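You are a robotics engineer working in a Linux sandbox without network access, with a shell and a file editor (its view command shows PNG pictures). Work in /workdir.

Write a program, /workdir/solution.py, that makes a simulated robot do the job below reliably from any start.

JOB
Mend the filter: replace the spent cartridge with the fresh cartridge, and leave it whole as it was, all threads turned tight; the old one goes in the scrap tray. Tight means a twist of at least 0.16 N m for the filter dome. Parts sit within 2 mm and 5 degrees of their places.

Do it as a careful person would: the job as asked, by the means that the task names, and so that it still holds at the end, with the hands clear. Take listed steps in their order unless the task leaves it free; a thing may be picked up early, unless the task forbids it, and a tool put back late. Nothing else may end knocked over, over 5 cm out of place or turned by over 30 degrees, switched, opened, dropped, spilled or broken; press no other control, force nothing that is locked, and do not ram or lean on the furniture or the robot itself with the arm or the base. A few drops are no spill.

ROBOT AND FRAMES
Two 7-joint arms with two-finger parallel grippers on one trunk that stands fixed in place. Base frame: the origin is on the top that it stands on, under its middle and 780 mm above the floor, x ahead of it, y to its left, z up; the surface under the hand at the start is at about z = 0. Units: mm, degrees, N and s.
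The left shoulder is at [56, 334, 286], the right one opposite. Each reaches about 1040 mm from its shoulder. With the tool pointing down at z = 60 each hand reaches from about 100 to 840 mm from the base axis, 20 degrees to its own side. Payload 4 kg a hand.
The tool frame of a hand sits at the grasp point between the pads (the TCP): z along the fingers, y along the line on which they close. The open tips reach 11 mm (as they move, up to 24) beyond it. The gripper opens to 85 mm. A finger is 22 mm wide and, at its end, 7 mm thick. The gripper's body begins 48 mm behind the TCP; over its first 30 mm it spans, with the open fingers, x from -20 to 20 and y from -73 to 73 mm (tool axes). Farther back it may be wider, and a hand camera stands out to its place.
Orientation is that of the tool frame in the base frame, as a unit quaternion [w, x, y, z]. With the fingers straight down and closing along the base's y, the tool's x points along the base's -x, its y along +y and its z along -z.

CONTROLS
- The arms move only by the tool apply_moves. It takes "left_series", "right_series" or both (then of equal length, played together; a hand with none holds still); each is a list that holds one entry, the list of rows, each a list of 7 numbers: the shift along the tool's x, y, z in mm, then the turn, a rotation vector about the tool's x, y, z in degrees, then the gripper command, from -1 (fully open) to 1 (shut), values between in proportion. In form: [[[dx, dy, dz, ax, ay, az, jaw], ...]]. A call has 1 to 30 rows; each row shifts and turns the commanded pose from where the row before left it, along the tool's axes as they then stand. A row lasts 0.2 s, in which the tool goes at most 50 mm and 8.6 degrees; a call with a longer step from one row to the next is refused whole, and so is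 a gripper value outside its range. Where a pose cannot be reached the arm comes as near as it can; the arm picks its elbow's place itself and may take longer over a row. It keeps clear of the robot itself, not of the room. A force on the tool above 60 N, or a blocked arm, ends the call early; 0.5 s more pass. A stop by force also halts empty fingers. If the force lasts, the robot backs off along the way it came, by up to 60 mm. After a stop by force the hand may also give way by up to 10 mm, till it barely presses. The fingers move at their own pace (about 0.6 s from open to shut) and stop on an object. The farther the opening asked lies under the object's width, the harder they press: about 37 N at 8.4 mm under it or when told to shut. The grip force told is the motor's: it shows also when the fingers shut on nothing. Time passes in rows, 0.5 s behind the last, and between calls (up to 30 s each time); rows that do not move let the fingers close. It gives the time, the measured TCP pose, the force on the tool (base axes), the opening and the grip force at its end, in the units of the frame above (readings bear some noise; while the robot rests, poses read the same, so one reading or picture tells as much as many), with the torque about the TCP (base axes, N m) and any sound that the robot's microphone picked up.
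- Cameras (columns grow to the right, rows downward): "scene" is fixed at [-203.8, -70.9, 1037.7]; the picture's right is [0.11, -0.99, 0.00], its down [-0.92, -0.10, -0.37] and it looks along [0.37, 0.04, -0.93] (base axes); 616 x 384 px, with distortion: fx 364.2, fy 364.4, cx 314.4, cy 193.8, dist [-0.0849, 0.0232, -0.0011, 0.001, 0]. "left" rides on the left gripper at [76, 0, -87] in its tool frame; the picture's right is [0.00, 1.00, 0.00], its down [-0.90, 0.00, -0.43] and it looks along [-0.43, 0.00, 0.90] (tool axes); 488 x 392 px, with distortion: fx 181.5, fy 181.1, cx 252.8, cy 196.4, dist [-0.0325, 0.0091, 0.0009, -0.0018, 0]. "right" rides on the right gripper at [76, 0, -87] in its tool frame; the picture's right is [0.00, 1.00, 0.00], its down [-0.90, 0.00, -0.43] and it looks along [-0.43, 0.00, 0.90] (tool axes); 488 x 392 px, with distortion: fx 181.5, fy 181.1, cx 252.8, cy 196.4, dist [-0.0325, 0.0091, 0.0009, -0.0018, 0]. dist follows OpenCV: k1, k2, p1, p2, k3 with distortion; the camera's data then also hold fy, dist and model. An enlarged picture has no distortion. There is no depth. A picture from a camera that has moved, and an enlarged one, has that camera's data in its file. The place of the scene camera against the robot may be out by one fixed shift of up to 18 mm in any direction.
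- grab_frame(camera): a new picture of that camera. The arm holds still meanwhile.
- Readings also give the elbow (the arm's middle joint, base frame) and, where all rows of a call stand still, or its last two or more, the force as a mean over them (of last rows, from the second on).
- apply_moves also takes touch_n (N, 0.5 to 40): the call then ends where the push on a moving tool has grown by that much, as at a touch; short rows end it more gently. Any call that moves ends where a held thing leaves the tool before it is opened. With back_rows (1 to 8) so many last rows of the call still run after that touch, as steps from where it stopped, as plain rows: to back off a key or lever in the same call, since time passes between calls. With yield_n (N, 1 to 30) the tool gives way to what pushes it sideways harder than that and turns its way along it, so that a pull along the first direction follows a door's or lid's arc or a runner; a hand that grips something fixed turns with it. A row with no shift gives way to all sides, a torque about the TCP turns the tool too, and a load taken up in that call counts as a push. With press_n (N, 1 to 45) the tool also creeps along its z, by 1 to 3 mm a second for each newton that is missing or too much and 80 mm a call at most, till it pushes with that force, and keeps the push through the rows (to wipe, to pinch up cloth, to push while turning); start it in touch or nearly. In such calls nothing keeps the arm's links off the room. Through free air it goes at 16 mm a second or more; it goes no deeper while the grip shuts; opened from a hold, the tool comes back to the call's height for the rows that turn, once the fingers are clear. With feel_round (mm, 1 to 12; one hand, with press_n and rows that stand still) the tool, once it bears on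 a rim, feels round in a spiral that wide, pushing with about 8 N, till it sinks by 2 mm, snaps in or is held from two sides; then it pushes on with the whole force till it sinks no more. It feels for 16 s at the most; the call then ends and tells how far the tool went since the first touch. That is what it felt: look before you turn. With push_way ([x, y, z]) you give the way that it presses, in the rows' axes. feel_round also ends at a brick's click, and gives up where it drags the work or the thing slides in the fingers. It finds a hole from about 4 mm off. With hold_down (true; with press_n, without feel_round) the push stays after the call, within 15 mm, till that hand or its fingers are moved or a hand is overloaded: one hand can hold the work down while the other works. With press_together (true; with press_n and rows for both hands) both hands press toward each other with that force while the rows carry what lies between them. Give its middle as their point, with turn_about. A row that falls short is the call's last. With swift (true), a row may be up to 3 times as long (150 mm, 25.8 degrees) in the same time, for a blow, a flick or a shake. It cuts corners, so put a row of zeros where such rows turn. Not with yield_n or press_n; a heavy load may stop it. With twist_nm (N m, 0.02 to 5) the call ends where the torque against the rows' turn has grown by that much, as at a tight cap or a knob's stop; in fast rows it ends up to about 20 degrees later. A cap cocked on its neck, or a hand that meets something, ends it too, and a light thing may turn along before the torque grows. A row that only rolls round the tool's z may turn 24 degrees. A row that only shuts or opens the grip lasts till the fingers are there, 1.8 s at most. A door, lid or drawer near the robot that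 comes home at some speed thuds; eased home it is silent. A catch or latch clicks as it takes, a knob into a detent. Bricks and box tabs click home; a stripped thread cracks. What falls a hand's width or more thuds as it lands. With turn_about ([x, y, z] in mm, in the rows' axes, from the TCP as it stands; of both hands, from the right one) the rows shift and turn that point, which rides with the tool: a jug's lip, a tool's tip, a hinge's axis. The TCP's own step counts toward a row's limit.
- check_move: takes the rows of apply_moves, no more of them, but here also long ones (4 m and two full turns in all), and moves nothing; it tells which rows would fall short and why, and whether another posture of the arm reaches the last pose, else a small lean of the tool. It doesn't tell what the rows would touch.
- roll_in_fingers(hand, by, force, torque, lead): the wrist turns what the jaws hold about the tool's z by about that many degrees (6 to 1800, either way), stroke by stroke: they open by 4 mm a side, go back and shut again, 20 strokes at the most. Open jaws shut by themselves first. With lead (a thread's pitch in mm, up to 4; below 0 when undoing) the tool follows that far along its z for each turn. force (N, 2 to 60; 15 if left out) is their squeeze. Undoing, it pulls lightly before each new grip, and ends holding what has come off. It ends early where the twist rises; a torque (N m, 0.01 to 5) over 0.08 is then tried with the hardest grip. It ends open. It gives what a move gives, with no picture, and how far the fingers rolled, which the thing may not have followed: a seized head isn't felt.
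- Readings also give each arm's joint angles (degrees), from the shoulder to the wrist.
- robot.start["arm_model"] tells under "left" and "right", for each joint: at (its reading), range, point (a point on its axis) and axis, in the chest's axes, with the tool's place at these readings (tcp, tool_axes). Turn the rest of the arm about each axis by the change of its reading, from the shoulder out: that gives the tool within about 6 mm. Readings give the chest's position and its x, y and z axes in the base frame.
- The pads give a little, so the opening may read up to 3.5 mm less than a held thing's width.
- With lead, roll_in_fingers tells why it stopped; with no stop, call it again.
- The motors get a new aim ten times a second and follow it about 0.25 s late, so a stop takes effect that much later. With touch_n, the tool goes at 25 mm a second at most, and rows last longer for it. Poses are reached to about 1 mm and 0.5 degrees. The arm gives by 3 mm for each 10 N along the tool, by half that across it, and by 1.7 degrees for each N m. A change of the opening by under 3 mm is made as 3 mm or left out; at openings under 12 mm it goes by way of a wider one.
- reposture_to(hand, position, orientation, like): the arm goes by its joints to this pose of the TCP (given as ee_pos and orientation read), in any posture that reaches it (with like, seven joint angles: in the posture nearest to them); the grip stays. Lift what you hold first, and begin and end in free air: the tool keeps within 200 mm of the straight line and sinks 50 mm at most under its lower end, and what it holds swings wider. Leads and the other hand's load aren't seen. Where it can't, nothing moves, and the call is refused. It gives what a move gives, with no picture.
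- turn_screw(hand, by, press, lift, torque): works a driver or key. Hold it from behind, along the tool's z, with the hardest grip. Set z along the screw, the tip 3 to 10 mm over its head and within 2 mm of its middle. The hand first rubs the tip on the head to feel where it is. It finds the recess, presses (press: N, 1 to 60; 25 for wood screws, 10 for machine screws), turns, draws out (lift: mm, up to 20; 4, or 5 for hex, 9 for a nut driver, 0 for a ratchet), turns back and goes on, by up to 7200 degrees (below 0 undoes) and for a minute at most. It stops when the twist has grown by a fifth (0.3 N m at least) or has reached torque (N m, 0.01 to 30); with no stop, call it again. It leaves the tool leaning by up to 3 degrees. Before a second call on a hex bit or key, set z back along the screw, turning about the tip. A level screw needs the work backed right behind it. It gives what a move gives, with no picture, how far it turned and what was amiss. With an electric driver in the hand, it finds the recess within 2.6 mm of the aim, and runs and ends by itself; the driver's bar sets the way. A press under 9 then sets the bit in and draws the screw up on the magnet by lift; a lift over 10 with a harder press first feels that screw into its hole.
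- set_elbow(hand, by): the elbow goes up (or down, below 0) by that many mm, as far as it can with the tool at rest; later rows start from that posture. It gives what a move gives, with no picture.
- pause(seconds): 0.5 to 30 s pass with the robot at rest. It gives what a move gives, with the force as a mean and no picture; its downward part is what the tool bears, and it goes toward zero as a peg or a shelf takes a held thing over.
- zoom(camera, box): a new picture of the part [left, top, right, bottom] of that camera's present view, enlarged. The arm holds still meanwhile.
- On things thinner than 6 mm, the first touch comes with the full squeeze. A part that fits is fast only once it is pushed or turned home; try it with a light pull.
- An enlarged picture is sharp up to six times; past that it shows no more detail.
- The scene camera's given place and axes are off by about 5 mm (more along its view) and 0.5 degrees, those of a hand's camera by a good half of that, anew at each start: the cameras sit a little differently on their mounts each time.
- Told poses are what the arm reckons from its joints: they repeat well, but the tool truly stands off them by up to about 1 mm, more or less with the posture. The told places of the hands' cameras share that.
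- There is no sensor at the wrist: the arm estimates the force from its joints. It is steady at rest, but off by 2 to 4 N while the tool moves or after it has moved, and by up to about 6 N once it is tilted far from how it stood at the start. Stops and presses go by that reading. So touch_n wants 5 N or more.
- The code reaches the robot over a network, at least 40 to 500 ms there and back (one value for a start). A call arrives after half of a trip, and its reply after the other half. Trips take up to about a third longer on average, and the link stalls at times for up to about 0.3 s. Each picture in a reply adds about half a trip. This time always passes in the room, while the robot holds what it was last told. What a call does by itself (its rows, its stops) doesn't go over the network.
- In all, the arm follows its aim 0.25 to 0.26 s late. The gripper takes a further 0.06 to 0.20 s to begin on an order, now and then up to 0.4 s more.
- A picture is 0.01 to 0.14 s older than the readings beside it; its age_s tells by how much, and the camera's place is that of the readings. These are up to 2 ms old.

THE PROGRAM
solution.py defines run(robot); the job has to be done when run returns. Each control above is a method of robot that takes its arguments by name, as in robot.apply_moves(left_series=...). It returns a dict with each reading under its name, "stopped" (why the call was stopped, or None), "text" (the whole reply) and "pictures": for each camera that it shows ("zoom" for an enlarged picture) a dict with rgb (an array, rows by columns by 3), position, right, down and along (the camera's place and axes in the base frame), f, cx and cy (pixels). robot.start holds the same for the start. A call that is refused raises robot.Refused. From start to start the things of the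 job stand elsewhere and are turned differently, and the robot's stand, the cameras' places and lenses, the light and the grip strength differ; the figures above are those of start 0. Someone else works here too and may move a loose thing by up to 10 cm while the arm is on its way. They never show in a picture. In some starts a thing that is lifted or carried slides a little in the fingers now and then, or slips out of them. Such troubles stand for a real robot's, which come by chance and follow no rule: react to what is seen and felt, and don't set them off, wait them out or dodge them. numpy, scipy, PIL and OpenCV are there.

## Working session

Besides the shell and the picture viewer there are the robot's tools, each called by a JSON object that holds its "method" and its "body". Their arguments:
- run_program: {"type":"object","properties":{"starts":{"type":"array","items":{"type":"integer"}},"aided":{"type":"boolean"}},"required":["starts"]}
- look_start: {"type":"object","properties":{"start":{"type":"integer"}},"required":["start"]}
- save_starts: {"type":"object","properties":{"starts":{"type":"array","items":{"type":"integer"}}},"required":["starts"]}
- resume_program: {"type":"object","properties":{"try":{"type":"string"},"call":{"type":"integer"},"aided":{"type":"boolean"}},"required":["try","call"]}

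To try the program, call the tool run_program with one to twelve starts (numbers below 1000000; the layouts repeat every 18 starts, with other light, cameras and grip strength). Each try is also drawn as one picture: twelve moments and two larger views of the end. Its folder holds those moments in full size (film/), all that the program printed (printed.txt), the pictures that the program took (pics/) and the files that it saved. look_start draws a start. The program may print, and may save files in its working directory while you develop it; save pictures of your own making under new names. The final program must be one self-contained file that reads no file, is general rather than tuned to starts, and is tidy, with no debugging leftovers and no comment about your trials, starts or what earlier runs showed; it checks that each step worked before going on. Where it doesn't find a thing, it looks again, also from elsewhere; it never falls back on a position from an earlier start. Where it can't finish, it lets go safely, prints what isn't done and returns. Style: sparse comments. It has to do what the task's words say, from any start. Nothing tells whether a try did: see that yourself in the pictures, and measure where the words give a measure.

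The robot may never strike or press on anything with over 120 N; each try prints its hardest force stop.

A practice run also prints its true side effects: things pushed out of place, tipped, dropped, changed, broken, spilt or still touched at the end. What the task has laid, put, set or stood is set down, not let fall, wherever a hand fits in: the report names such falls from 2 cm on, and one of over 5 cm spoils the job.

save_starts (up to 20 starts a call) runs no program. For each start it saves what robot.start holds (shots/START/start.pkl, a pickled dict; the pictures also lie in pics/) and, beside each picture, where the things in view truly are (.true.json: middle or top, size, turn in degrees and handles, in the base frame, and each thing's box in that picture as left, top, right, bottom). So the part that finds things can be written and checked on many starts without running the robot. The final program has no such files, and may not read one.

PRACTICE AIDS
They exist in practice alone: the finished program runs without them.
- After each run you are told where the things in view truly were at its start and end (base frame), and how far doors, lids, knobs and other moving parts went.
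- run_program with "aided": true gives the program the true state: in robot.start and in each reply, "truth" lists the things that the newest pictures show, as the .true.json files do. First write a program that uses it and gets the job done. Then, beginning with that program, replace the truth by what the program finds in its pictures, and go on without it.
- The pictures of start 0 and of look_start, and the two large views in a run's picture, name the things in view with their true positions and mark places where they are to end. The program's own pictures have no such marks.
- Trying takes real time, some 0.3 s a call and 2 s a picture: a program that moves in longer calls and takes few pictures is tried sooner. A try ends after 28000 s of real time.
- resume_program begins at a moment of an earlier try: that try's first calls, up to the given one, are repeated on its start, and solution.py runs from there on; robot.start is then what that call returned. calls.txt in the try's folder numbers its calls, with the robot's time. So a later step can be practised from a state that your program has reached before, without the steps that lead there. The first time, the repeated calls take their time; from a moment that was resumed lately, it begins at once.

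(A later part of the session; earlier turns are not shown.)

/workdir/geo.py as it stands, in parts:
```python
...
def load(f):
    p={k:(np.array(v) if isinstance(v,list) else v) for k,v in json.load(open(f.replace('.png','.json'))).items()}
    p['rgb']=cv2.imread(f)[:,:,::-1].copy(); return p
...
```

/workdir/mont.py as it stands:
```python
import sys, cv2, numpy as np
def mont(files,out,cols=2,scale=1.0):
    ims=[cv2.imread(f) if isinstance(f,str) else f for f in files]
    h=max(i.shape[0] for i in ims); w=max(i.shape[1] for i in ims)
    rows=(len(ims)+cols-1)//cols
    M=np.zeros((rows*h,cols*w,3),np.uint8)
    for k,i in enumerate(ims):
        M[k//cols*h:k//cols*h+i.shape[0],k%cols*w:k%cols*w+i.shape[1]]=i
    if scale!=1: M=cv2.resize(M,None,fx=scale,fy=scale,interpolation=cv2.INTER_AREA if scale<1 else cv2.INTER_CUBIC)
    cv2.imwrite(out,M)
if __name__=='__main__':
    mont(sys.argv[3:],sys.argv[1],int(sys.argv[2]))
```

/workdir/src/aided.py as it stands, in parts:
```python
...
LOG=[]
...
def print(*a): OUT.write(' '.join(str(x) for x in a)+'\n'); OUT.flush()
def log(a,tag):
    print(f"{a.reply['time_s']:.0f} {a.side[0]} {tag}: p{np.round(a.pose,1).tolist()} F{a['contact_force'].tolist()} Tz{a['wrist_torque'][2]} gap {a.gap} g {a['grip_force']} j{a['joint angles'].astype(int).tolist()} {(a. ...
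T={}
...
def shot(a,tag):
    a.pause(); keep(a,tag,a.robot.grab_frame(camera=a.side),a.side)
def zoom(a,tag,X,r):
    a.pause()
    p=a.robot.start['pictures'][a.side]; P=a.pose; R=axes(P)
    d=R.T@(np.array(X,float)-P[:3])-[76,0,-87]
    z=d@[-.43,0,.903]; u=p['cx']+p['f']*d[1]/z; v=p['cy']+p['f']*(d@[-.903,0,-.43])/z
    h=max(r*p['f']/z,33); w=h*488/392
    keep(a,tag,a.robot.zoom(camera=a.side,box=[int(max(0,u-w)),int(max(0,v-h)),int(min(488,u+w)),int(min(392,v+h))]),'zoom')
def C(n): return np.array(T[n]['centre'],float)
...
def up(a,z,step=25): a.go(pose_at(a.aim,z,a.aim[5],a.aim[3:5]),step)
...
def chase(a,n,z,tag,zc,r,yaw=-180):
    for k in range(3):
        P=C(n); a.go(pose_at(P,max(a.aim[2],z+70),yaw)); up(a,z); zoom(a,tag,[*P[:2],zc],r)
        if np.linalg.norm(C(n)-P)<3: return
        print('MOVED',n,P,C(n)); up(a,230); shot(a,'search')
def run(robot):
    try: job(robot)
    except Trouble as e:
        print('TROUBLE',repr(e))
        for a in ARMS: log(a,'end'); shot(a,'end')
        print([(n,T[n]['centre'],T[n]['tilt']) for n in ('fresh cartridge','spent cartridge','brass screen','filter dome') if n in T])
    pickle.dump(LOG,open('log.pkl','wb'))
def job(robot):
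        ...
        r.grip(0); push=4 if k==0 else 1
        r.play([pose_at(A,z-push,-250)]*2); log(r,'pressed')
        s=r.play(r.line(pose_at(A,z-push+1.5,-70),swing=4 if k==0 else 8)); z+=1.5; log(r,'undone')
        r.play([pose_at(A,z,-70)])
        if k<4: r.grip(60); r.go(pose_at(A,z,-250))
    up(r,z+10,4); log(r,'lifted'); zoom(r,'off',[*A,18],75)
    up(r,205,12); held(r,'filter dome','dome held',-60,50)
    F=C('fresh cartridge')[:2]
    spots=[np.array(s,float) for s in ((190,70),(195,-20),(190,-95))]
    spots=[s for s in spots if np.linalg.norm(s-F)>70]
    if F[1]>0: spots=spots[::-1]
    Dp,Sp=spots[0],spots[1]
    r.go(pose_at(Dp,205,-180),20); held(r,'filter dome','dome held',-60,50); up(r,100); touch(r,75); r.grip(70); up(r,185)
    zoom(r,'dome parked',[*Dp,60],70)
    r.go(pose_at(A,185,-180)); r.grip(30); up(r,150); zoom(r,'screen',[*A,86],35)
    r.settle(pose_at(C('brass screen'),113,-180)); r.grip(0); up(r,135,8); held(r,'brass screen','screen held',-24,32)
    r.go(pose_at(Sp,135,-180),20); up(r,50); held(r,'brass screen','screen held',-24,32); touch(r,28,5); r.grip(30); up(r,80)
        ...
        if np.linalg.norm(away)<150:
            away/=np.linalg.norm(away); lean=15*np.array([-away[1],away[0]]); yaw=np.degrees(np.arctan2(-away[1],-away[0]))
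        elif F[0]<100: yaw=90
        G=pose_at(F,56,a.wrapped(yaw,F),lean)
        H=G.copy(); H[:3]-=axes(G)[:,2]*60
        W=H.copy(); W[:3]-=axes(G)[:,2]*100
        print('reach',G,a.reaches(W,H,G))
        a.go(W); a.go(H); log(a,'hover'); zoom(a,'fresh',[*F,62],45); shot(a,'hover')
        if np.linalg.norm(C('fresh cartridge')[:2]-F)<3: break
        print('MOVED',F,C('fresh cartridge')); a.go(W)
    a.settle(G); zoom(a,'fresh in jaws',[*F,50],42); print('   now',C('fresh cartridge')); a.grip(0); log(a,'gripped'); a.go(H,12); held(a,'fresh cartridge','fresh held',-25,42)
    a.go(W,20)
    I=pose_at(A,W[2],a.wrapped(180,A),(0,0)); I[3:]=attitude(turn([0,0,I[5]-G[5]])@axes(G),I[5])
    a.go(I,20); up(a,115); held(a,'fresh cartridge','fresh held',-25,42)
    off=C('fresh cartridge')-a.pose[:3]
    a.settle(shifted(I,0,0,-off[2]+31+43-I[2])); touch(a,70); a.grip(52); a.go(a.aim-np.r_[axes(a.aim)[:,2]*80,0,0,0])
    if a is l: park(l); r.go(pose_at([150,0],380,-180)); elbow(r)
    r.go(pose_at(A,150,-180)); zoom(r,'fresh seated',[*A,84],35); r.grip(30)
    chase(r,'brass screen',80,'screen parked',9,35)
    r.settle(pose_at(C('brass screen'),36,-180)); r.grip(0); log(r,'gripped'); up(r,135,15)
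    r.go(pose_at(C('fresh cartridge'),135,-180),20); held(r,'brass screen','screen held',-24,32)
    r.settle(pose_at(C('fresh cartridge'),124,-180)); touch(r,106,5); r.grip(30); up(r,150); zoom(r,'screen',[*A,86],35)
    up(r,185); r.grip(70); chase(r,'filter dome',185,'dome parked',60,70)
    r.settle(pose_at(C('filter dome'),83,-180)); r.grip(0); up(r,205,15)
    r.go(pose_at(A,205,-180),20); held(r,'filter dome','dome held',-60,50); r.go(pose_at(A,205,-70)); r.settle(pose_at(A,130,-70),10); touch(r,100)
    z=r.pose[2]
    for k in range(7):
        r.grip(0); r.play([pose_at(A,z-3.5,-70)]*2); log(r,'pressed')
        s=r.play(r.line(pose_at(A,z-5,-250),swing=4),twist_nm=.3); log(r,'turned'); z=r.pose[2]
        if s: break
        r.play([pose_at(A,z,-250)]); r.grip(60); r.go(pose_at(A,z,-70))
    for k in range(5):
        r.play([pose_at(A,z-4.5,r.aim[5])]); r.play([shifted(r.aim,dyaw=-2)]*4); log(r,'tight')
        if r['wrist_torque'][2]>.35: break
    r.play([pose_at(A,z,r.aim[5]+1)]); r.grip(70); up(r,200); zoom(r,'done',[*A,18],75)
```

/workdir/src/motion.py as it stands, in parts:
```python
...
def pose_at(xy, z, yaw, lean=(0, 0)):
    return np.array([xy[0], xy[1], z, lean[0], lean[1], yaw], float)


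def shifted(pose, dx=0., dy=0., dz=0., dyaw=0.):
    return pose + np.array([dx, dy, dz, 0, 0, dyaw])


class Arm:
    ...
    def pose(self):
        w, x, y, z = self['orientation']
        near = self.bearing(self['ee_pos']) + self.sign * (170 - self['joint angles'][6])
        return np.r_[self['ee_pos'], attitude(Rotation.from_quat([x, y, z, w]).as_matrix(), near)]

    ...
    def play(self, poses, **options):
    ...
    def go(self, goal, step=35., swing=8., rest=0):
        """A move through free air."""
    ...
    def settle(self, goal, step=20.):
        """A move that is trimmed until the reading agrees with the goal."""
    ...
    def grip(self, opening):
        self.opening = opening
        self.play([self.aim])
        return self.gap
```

```bash
cd /workdir && cat > ld.py <<'E'
import pickle, cv2, numpy as np
def logs(run):
    L=pickle.load(open(f'runs/{run}/log.pkl','rb'))
    for e in L:
        p=e['pic']; p['rgb']=cv2.imdecode(p['rgb'],1)
        for k in ('position','right','down','along'): p[k]=np.array(p[k],float)
    return L
E
python3 -c "
from ld import *
from mont import mont
L=logs('015_start8')
print([(i,e['tag'],e['side'],e['pic']['rgb'].shape) for i,e in enumerate(L)])
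print({k:v for k,v in L[0]['pic'].items() if k!='rgb'})
print({k:v for k,v in L[1]['pic'].items() if k!='rgb'})
print(L[0]['truth']['filter dome'])
print(list(L[0]['truth']))
mont([e['pic']['rgb'][:,:,::-1] for e in L[:16]],'m1.png',4,.8)
mont([e['pic']['rgb'][:,:,::-1] for e in L[16:]],'m2.png',4,.8)
"
```

```text
[(0, 'survey', 'right', (392, 488, 3)), (1, 'base', 'right', (392, 488, 3)), (2, 'base', 'right', (392, 488, 3)), (3, 'base', 'right', (392, 488, 3)), (4, 'base', 'right', (392, 488, 3)), (5, 'off', 'right', (392, 488, 3)), (6, 'dome held', 'right', (392, 488, 3)), (7, 'dome held', 'right', (392, 488, 3)), (8, 'dome parked', 'right', (392, 488, 3)), (9, 'screen', 'right', (392, 488, 3)), (10, 'screen held', 'right', (392, 488, 3)), (11, 'screen held', 'right', (392, 488, 3)), (12, 'screen parked', 'right', (392, 488, 3)), (13, 'spent', 'right', (392, 488, 3)), (14, 'spent held', 'right', (392, 488, 3)), (15, 'spent held', 'right', (392, 488, 3)), (16, 'tray', 'right', (392, 488, 3)), (17, 'empty', 'right', (392, 488, 3)), (18, 'base', 'left', (392, 488, 3)), (19, 'base', 'left', (392, 488, 3)), (20, 'base', 'left', (392, 488, 3)), (21, 'base', 'left', (392, 488, 3)), (22, 'search', 'left', (392, 488, 3)), (23, 'fresh', 'left', (392, 488, 3)), (24, 'hover', 'left', (392, 488, 3)), (25, 'fresh in jaws', 'left', (392, 488, 3)), (26, 'fresh held', 'left', (392, 488, 3)), (27, 'fresh held', 'left', (392, 488, 3)), (28, 'fresh seated', 'right', (392, 488, 3)), (29, 'screen parked', 'right', (392, 488, 3)), (30, 'screen held', 'right', (392, 488, 3)), (31, 'screen', 'right', (392, 488, 3)), (32, 'dome parked', 'right', (392, 488, 3)), (33, 'dome held', 'right', (392, 488, 3)), (34, 'done', 'right', (392, 488, 3))]
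{'position': array([208.2,  -0.4, 386.3]), 'right': array([ 6.0e-04, -1.0e+00,  1.5e-03]), 'down': array([-0.9019,  0.    ,  0.4319]), 'along': array([-0.4319, -0.0016, -0.9019]), 'f': 181.5, 'cx': 252.8, 'cy': 196.4, 'fy': 181.1, 'dist': array([-0.0325,  0.0091,  0.0009, -0.0018,  0.    ]), 'model': 'radial', 'age_s': 0.104}
{'position': array([194.3,  -6.5, 316.9]), 'right': array([-4.e-04, -1.e+00,  3.e-04]), 'down': array([-9.042e-01,  5.000e-04,  4.271e-01]), 'along': array([-4.271e-01, -2.000e-04, -9.042e-01]), 'f': 780.1, 'cx': 246.6, 'cy': 354.6, 'age_s': 0.12}
{'name': 'filter dome', 'centre': [117.0, -5.0, 79.0], 'size': [55.0, 55.0, 118.0], 'yaw': -90.0, 'tilt': 0, 'foot_top_z': [20.0, 138.0]}
['fresh cartridge', 'filter dome', 'filter scrap', 'filter base', 'kitchen scale tare button', 'cartridge stand', 'kitchen scale', 'scrap tray', 'rinsing bowl', 'filter leaflet', 'measuring jug']
```

View /workdir/m1.png

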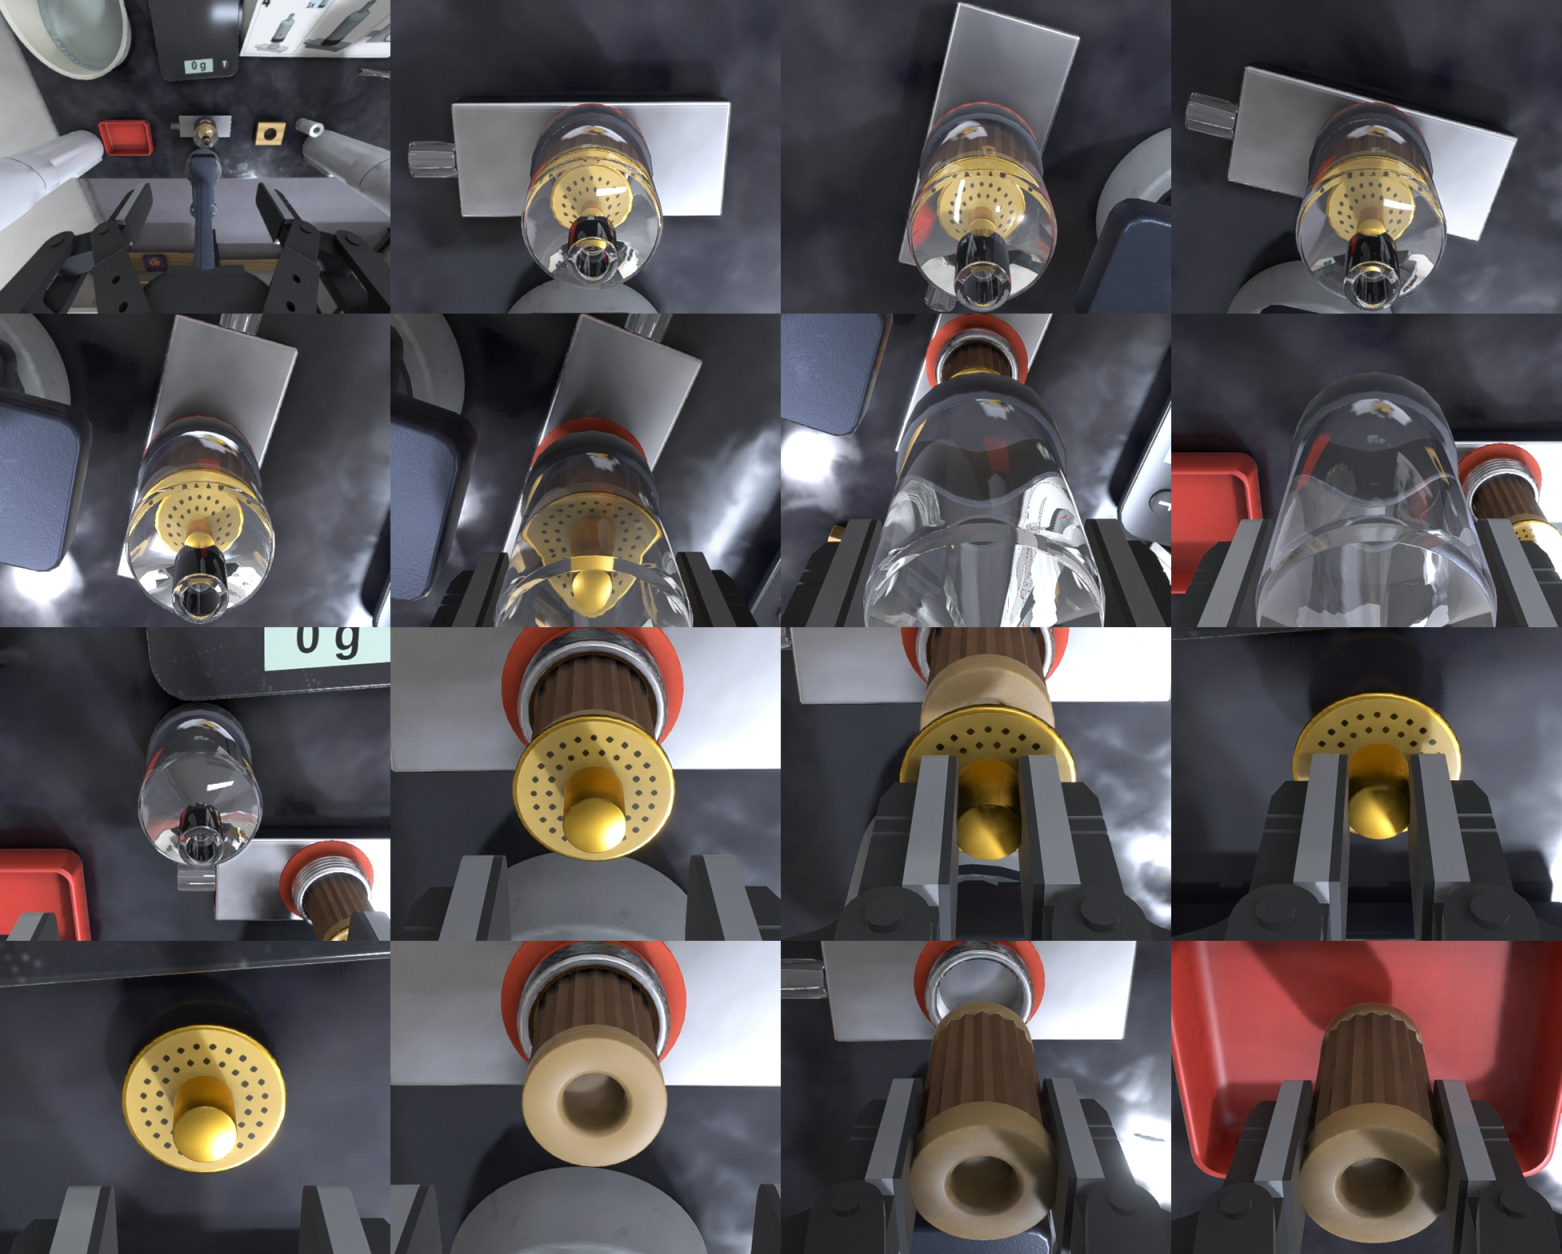

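View /workdir/m2.png

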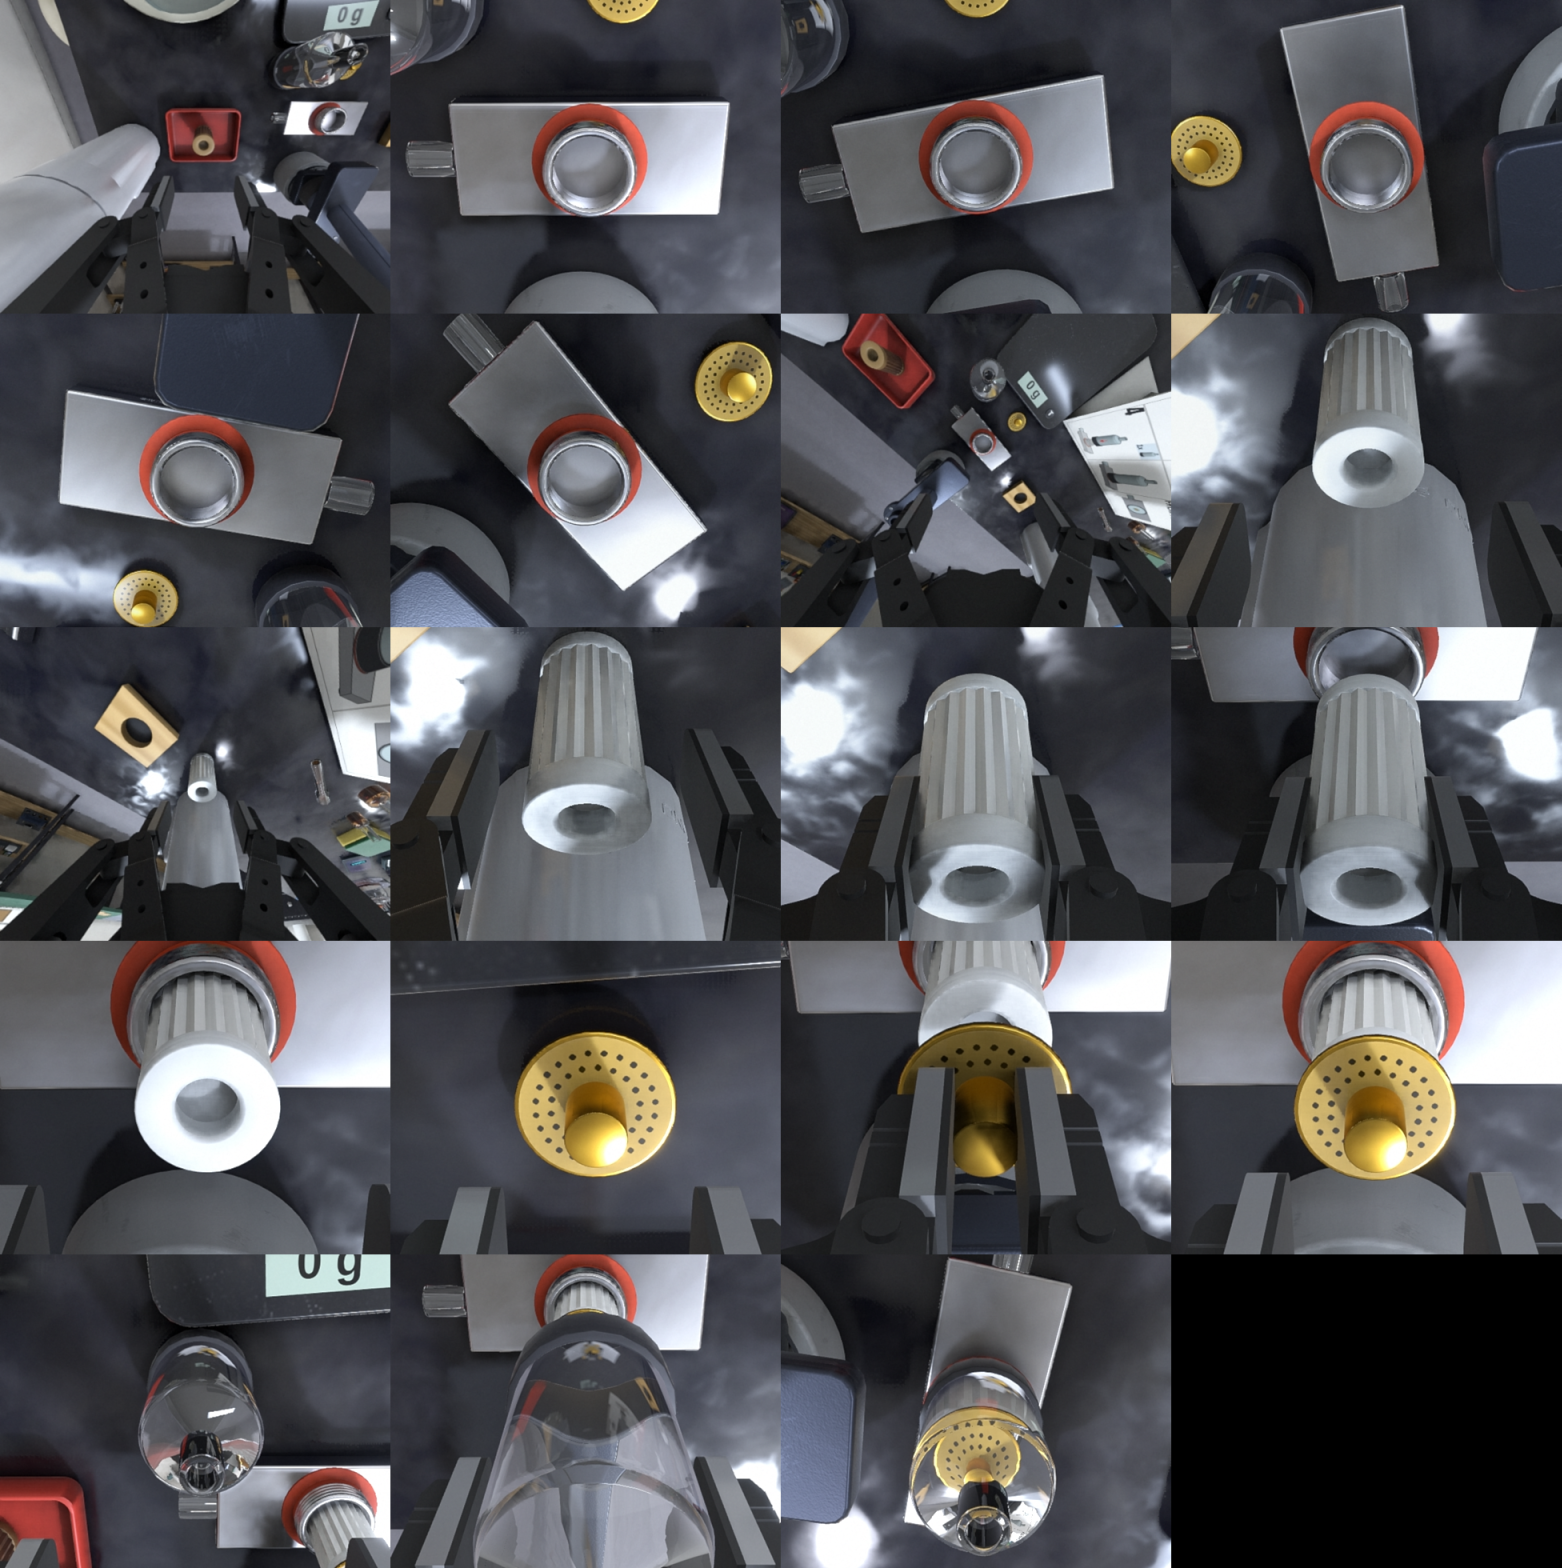

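```bash
cd /workdir && for s in 8 15; do echo == $s; grep -E "pressed|undone|turned|lifted" runs/015_start$s/log.txt | sed 's/ j\[.*\]//' | cut -c1-130; done; python3 -c "
from ld import *
for s in (3,4,6,8,15):
    L=logs(f'015_start{s}')
    print(s,[(e['tag'],e['truth']['filter base']['centre'][:2],e['truth']['filter base']['yaw']) for e in L if e['tag'] in('survey','off','empty','done') and 'filter base' in e['truth']])
print(L[0]['truth'].keys()); print(L[0]['truth']['filter scrap'],L[0]['truth']['filter base'])
"
```

```text
== 8
54 r pressed: p[116.9, -5.0, 102.7, 0.1, -0.1, -249.9] F[1.6, -2.2, 9.0] Tz-0.05 gap 49.2 g 20.4  
65 r undone: p[116.5, -5.0, 104.1, 0.0, -0.2, -69.9] F[2.4, -3.5, 10.0] Tz-0.04 gap 49.2 g 21.1  
75 r pressed: p[116.8, -4.8, 104.4, 0.2, -0.1, -249.8] F[-0.5, -0.4, 1.2] Tz0.01 gap 49.2 g 21.1  
81 r undone: p[116.8, -5.1, 105.7, -0.1, 0.1, -70.2] F[1.4, -2.5, 3.4] Tz-0.07 gap 49.2 g 20.3  
91 r pressed: p[116.7, -5.1, 106.0, 0.1, -0.1, -249.9] F[0.4, -1.1, 3.7] Tz-0.12 gap 49.2 g 20.8  
97 r undone: p[116.7, -4.9, 107.7, -0.0, 0.2, -70.2] F[2.1, -1.4, 3.5] Tz-0.01 gap 49.2 g 20.6  
107 r pressed: p[116.7, -4.7, 107.8, 0.1, 0.1, -250.0] F[0.9, 0.8, 2.8] Tz0.0 gap 49.2 g 21.1  
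113 r undone: p[116.9, -5.2, 109.4, 0.0, -0.0, -70.2] F[0.2, -0.9, 4.7] Tz-0.05 gap 49.2 g 21.0  
123 r pressed: p[116.6, -5.3, 109.0, -0.1, -0.1, -249.8] F[1.2, 0.3, 1.9] Tz-0.18 gap 49.2 g 20.8  
129 r undone: p[116.7, -5.0, 109.1, 0.1, -0.1, -69.8] F[2.3, -0.2, 0.6] Tz-0.1 gap 49.2 g 21.2  
132 r lifted: p[116.7, -5.2, 120.7, 0.2, -0.1, -69.8] F[1.2, -0.4, -1.5] Tz-0.16 gap 49.2 g 20.9  
384 r pressed: p[116.4, -4.6, 108.5, 0.2, 0.0, -70.0] F[1.9, -2.2, 9.8] Tz-0.02 gap 49.2 g 20.8  
395 r turned: p[116.6, -5.7, 106.7, 0.0, -0.2, -249.9] F[2.0, -4.0, 8.1] Tz-0.01 gap 48.8 g 20.1  
406 r pressed: p[116.3, -5.1, 106.4, 0.1, 0.1, -69.9] F[2.0, -1.9, 9.3] Tz0.02 gap 48.8 g 20.8  
417 r turned: p[116.6, -5.5, 105.2, -0.1, -0.1, -250.0] F[2.2, -2.0, 7.2] Tz-0.02 gap 48.8 g 20.5  
428 r pressed: p[116.3, -4.9, 105.1, -0.0, -0.3, -70.0] F[0.4, -1.1, 8.6] Tz-0.11 gap 48.8 g 20.9  
438 r turned: p[116.7, -5.5, 103.6, 0.1, 0.1, -249.8] F[1.7, -2.7, 8.5] Tz0.02 gap 48.8 g 20.0  
449 r pressed: p[116.5, -5.4, 104.1, -0.1, 0.3, -69.9] F[-0.3, -2.1, 11.5] Tz0.06 gap 48.8 g 20.5  
460 r turned: p[116.5, -5.2, 102.2, 0.0, -0.0, -249.2] F[1.0, -3.5, 10.8] Tz0.31 gap 48.5 g 20.5  
471 r pressed: p[116.5, -5.2, 102.6, -0.1, -0.1, -70.0] F[0.1, -3.7, 11.0] Tz-0.06 gap 48.5 g 20.6  
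472 r turned: p[116.5, -5.5, 102.4, -0.2, -0.0, -72.4] F[1.4, 0.7, -0.8] Tz-0.22 gap 48.5 g 20.7 stopped in row 3 (right hand): th
== 15
49 r pressed: p[116.9, -5.2, 102.6, -0.1, 0.1, -250.2] F[-3.1, -3.4, 11.2] Tz-0.11 gap 49.2 g 26.5  
60 r undone: p[117.1, -4.8, 103.9, 0.3, -0.2, -70.5] F[-0.4, -0.6, 12.0] Tz-0.13 gap 49.2 g 26.5  
70 r pressed: p[117.1, -5.7, 104.2, 0.2, 0.0, -250.0] F[0.8, -2.7, 3.5] Tz-0.01 gap 49.2 g 26.7  
75 r undone: p[116.9, -4.7, 105.8, 0.2, 0.0, -70.3] F[0.1, 0.0, 3.4] Tz-0.19 gap 49.2 g 27.4  
85 r pressed: p[117.1, -5.9, 105.4, 0.0, -0.0, -250.0] F[-0.8, -0.5, 2.3] Tz-0.16 gap 49.2 g 26.8  
90 r undone: p[116.6, -5.3, 106.8, 0.2, 0.0, -70.2] F[0.3, 0.5, 3.4] Tz-0.24 gap 49.2 g 26.7  
100 r pressed: p[116.5, -4.9, 107.5, 0.3, -0.0, -250.0] F[-1.1, 0.5, 2.8] Tz-0.06 gap 49.2 g 26.5  
105 r undone: p[116.9, -6.1, 109.0, -0.3, 0.0, -70.3] F[0.6, -2.1, 5.5] Tz-0.19 gap 49.2 g 26.8  
115 r pressed: p[116.7, -5.2, 108.3, 0.2, -0.1, -250.0] F[0.0, 0.3, 3.0] Tz0.0 gap 49.2 g 26.9  
120 r undone: p[117.2, -5.4, 108.5, -0.2, 0.1, -69.9] F[0.1, -0.2, -0.3] Tz0.0 gap 49.2 g 27.2  
123 r lifted: p[116.6, -5.7, 120.2, -0.2, 0.1, -70.0] F[0.4, 0.3, -1.9] Tz-0.15 gap 49.2 g 26.5  
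341 r pressed: p[117.0, -5.4, 109.3, 0.1, -0.1, -70.3] F[-0.6, -2.5, 8.8] Tz-0.1 gap 49.2 g 27.1  
354 r turned: p[116.9, -5.5, 107.9, -0.0, 0.2, -250.0] F[0.1, -4.2, 9.2] Tz0.01 gap 49.2 g 26.6  
363 r pressed: p[116.8, -5.3, 107.6, -0.1, 0.1, -70.0] F[0.7, -3.8, 9.5] Tz-0.15 gap 49.2 g 26.5  
374 r turned: p[117.1, -5.8, 106.0, 0.0, 0.3, -250.0] F[0.2, -4.7, 8.1] Tz-0.07 gap 48.8 g 26.4  
384 r pressed: p[116.8, -5.1, 106.2, 0.2, -0.1, -70.0] F[-1.8, -2.9, 10.0] Tz-0.17 gap 48.8 g 26.4  
396 r turned: p[117.0, -5.7, 104.5, -0.1, -0.2, -249.9] F[-0.2, -3.4, 11.1] Tz-0.02 gap 48.8 g 26.7  
406 r pressed: p[116.7, -5.3, 104.9, -0.0, 0.2, -70.0] F[-0.2, -2.0, 11.7] Tz-0.15 gap 48.8 g 26.4  
419 r turned: p[116.5, -5.1, 103.2, 0.0, -0.2, -245.5] F[-0.6, 0.4, 0.0] Tz-0.14 gap 48.4 g 26.3 stopped in row 15 (right hand): t
3 [('survey', [117.0, 6.0], -90.0), ('off', [117.0, 6.0], -90.0), ('empty', [117.0, 6.0], -90.0), ('done', [116.0, 6.0], -91.0)]
4 [('survey', [117.0, 6.0], -90.0), ('off', [118.0, 6.0], -89.0), ('empty', [118.0, 6.0], -89.0), ('done', [117.0, 8.0], -91.0)]
6 [('survey', [117.0, 6.0], -90.0), ('off', [117.0, 6.0], -90.0), ('empty', [117.0, 6.0], -90.0), ('done', [116.0, 6.0], -90.0)]
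8 [('survey', [117.0, 6.0], -90.0), ('off', [117.0, 6.0], -90.0), ('empty', [117.0, 6.0], -90.0), ('done', [118.0, 6.0], -93.0)]
15 [('survey', [117.0, 6.0], -90.0), ('off', [117.0, 5.0], -89.0), ('empty', [117.0, 5.0], -89.0), ('done', [117.0, 5.0], -89.0)]
dict_keys(['fresh cartridge', 'filter dome', 'filter scrap', 'filter base', 'kitchen scale tare button', 'cartridge stand', 'kitchen scale', 'scrap tray', 'rinsing bowl', 'filter leaflet', 'measuring jug'])
{'name': 'filter scrap', 'top': [87.0, 200.0, 4.0], 'size': [114.0, 84.0], 'yaw': -90.0} {'name': 'filter base', 'centre': [117.0, 6.0, 19.0], 'size': [152.0, 56.0, 38.0], 'yaw': -90.0, 'tilt': 0, 'foot_top_z': [0.0, 38.0]}
```

```bash
cd /workdir && python3 - <<'E'
s=open('src/aided.py').read()
s=s.replace("""    spots=[np.array(s,float) for s in ((190,70),(195,-20),(190,-95))]""","""    spots=[np.array(s,float) for s in ((190,70),(195,-20),(190,-95),(120,-100),(110,105))]""")
s=s.replace("""        if np.linalg.norm(C(n)-P)<3: return
        print('MOVED',n,P,C(n)); up(a,230); shot(a,'search')""","""        if n in LOG[-1]['truth'] and np.linalg.norm(C(n)-P)<3: return
        shot(a,'missing'); up(a,230); shot(a,'search'); print('MOVED',n,P,C(n),a.reply['time_s'])""")
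s=s.replace("""    r.go(pose_at(A,150,-180)); zoom(r,'fresh seated',[*A,84],35); r.grip(30)""","""    r.go(pose_at(A,150,-180)); zoom(r,'fresh seated',[*A,84],35); r.grip(30); up(r,230); shot(r,'search')""")
s=s.replace("""        if np.linalg.norm(C('fresh cartridge')[:2]-F)<3: break
        print('MOVED',F,C('fresh cartridge')); a.go(W)""","""        if np.linalg.norm(C('fresh cartridge')[:2]-F)<3 and 'fresh cartridge' in LOG[-1]['truth']: break
        a.go(W); shot(a,'search'); print('MOVED',F,C('fresh cartridge'))""")
s=s.replace("""    r.play([pose_at(A,z,r.aim[5]+1)]); r.grip(70); up(r,200); zoom(r,'done',[*A,18],75)""","""    zoom(r,'tight',[*A,18],75)
    y=r.aim[5]; r.play([pose_at(A,z,r.aim[5]+1)]); r.grip(70); up(r,200); zoom(r,'done',[*A,18],75)
    r.go(pose_at(A,200,-250)); r.settle(pose_at(A,103,-250)); r.grip(0); r.play([pose_at(A,99,-250)]*2); P=[]
    for k in range(14):
        r.play([shifted(r.aim,dyaw=3)]*2); P.append((round(r.pose[5]+250,1),r['wrist_torque'][2]))
    print('breakaway',[(float(a),float(b)) for a,b in P]); zoom(r,'loosened',[*A,18],75); print(T['filter base']['yaw'])
    r.play([pose_at(A,103,r.aim[5])]); r.grip(70); up(r,200)""")
s=s.replace("""        for a in ARMS: log(a,'end'); shot(a,'end')""","""        for a in ARMS: log(a,'end'); print(a.reply['text'][-900:]); shot(a,'end')
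        for a in ARMS:
            if a.aim[0]<400: a.aim=a.pose; a.grip(85); up(a,260); shot(a,'end')""")
open('src/aided.py','w').write(s)
E
cat src/motion.py src/aided.py > solution.py
```

```text
(no output)
```

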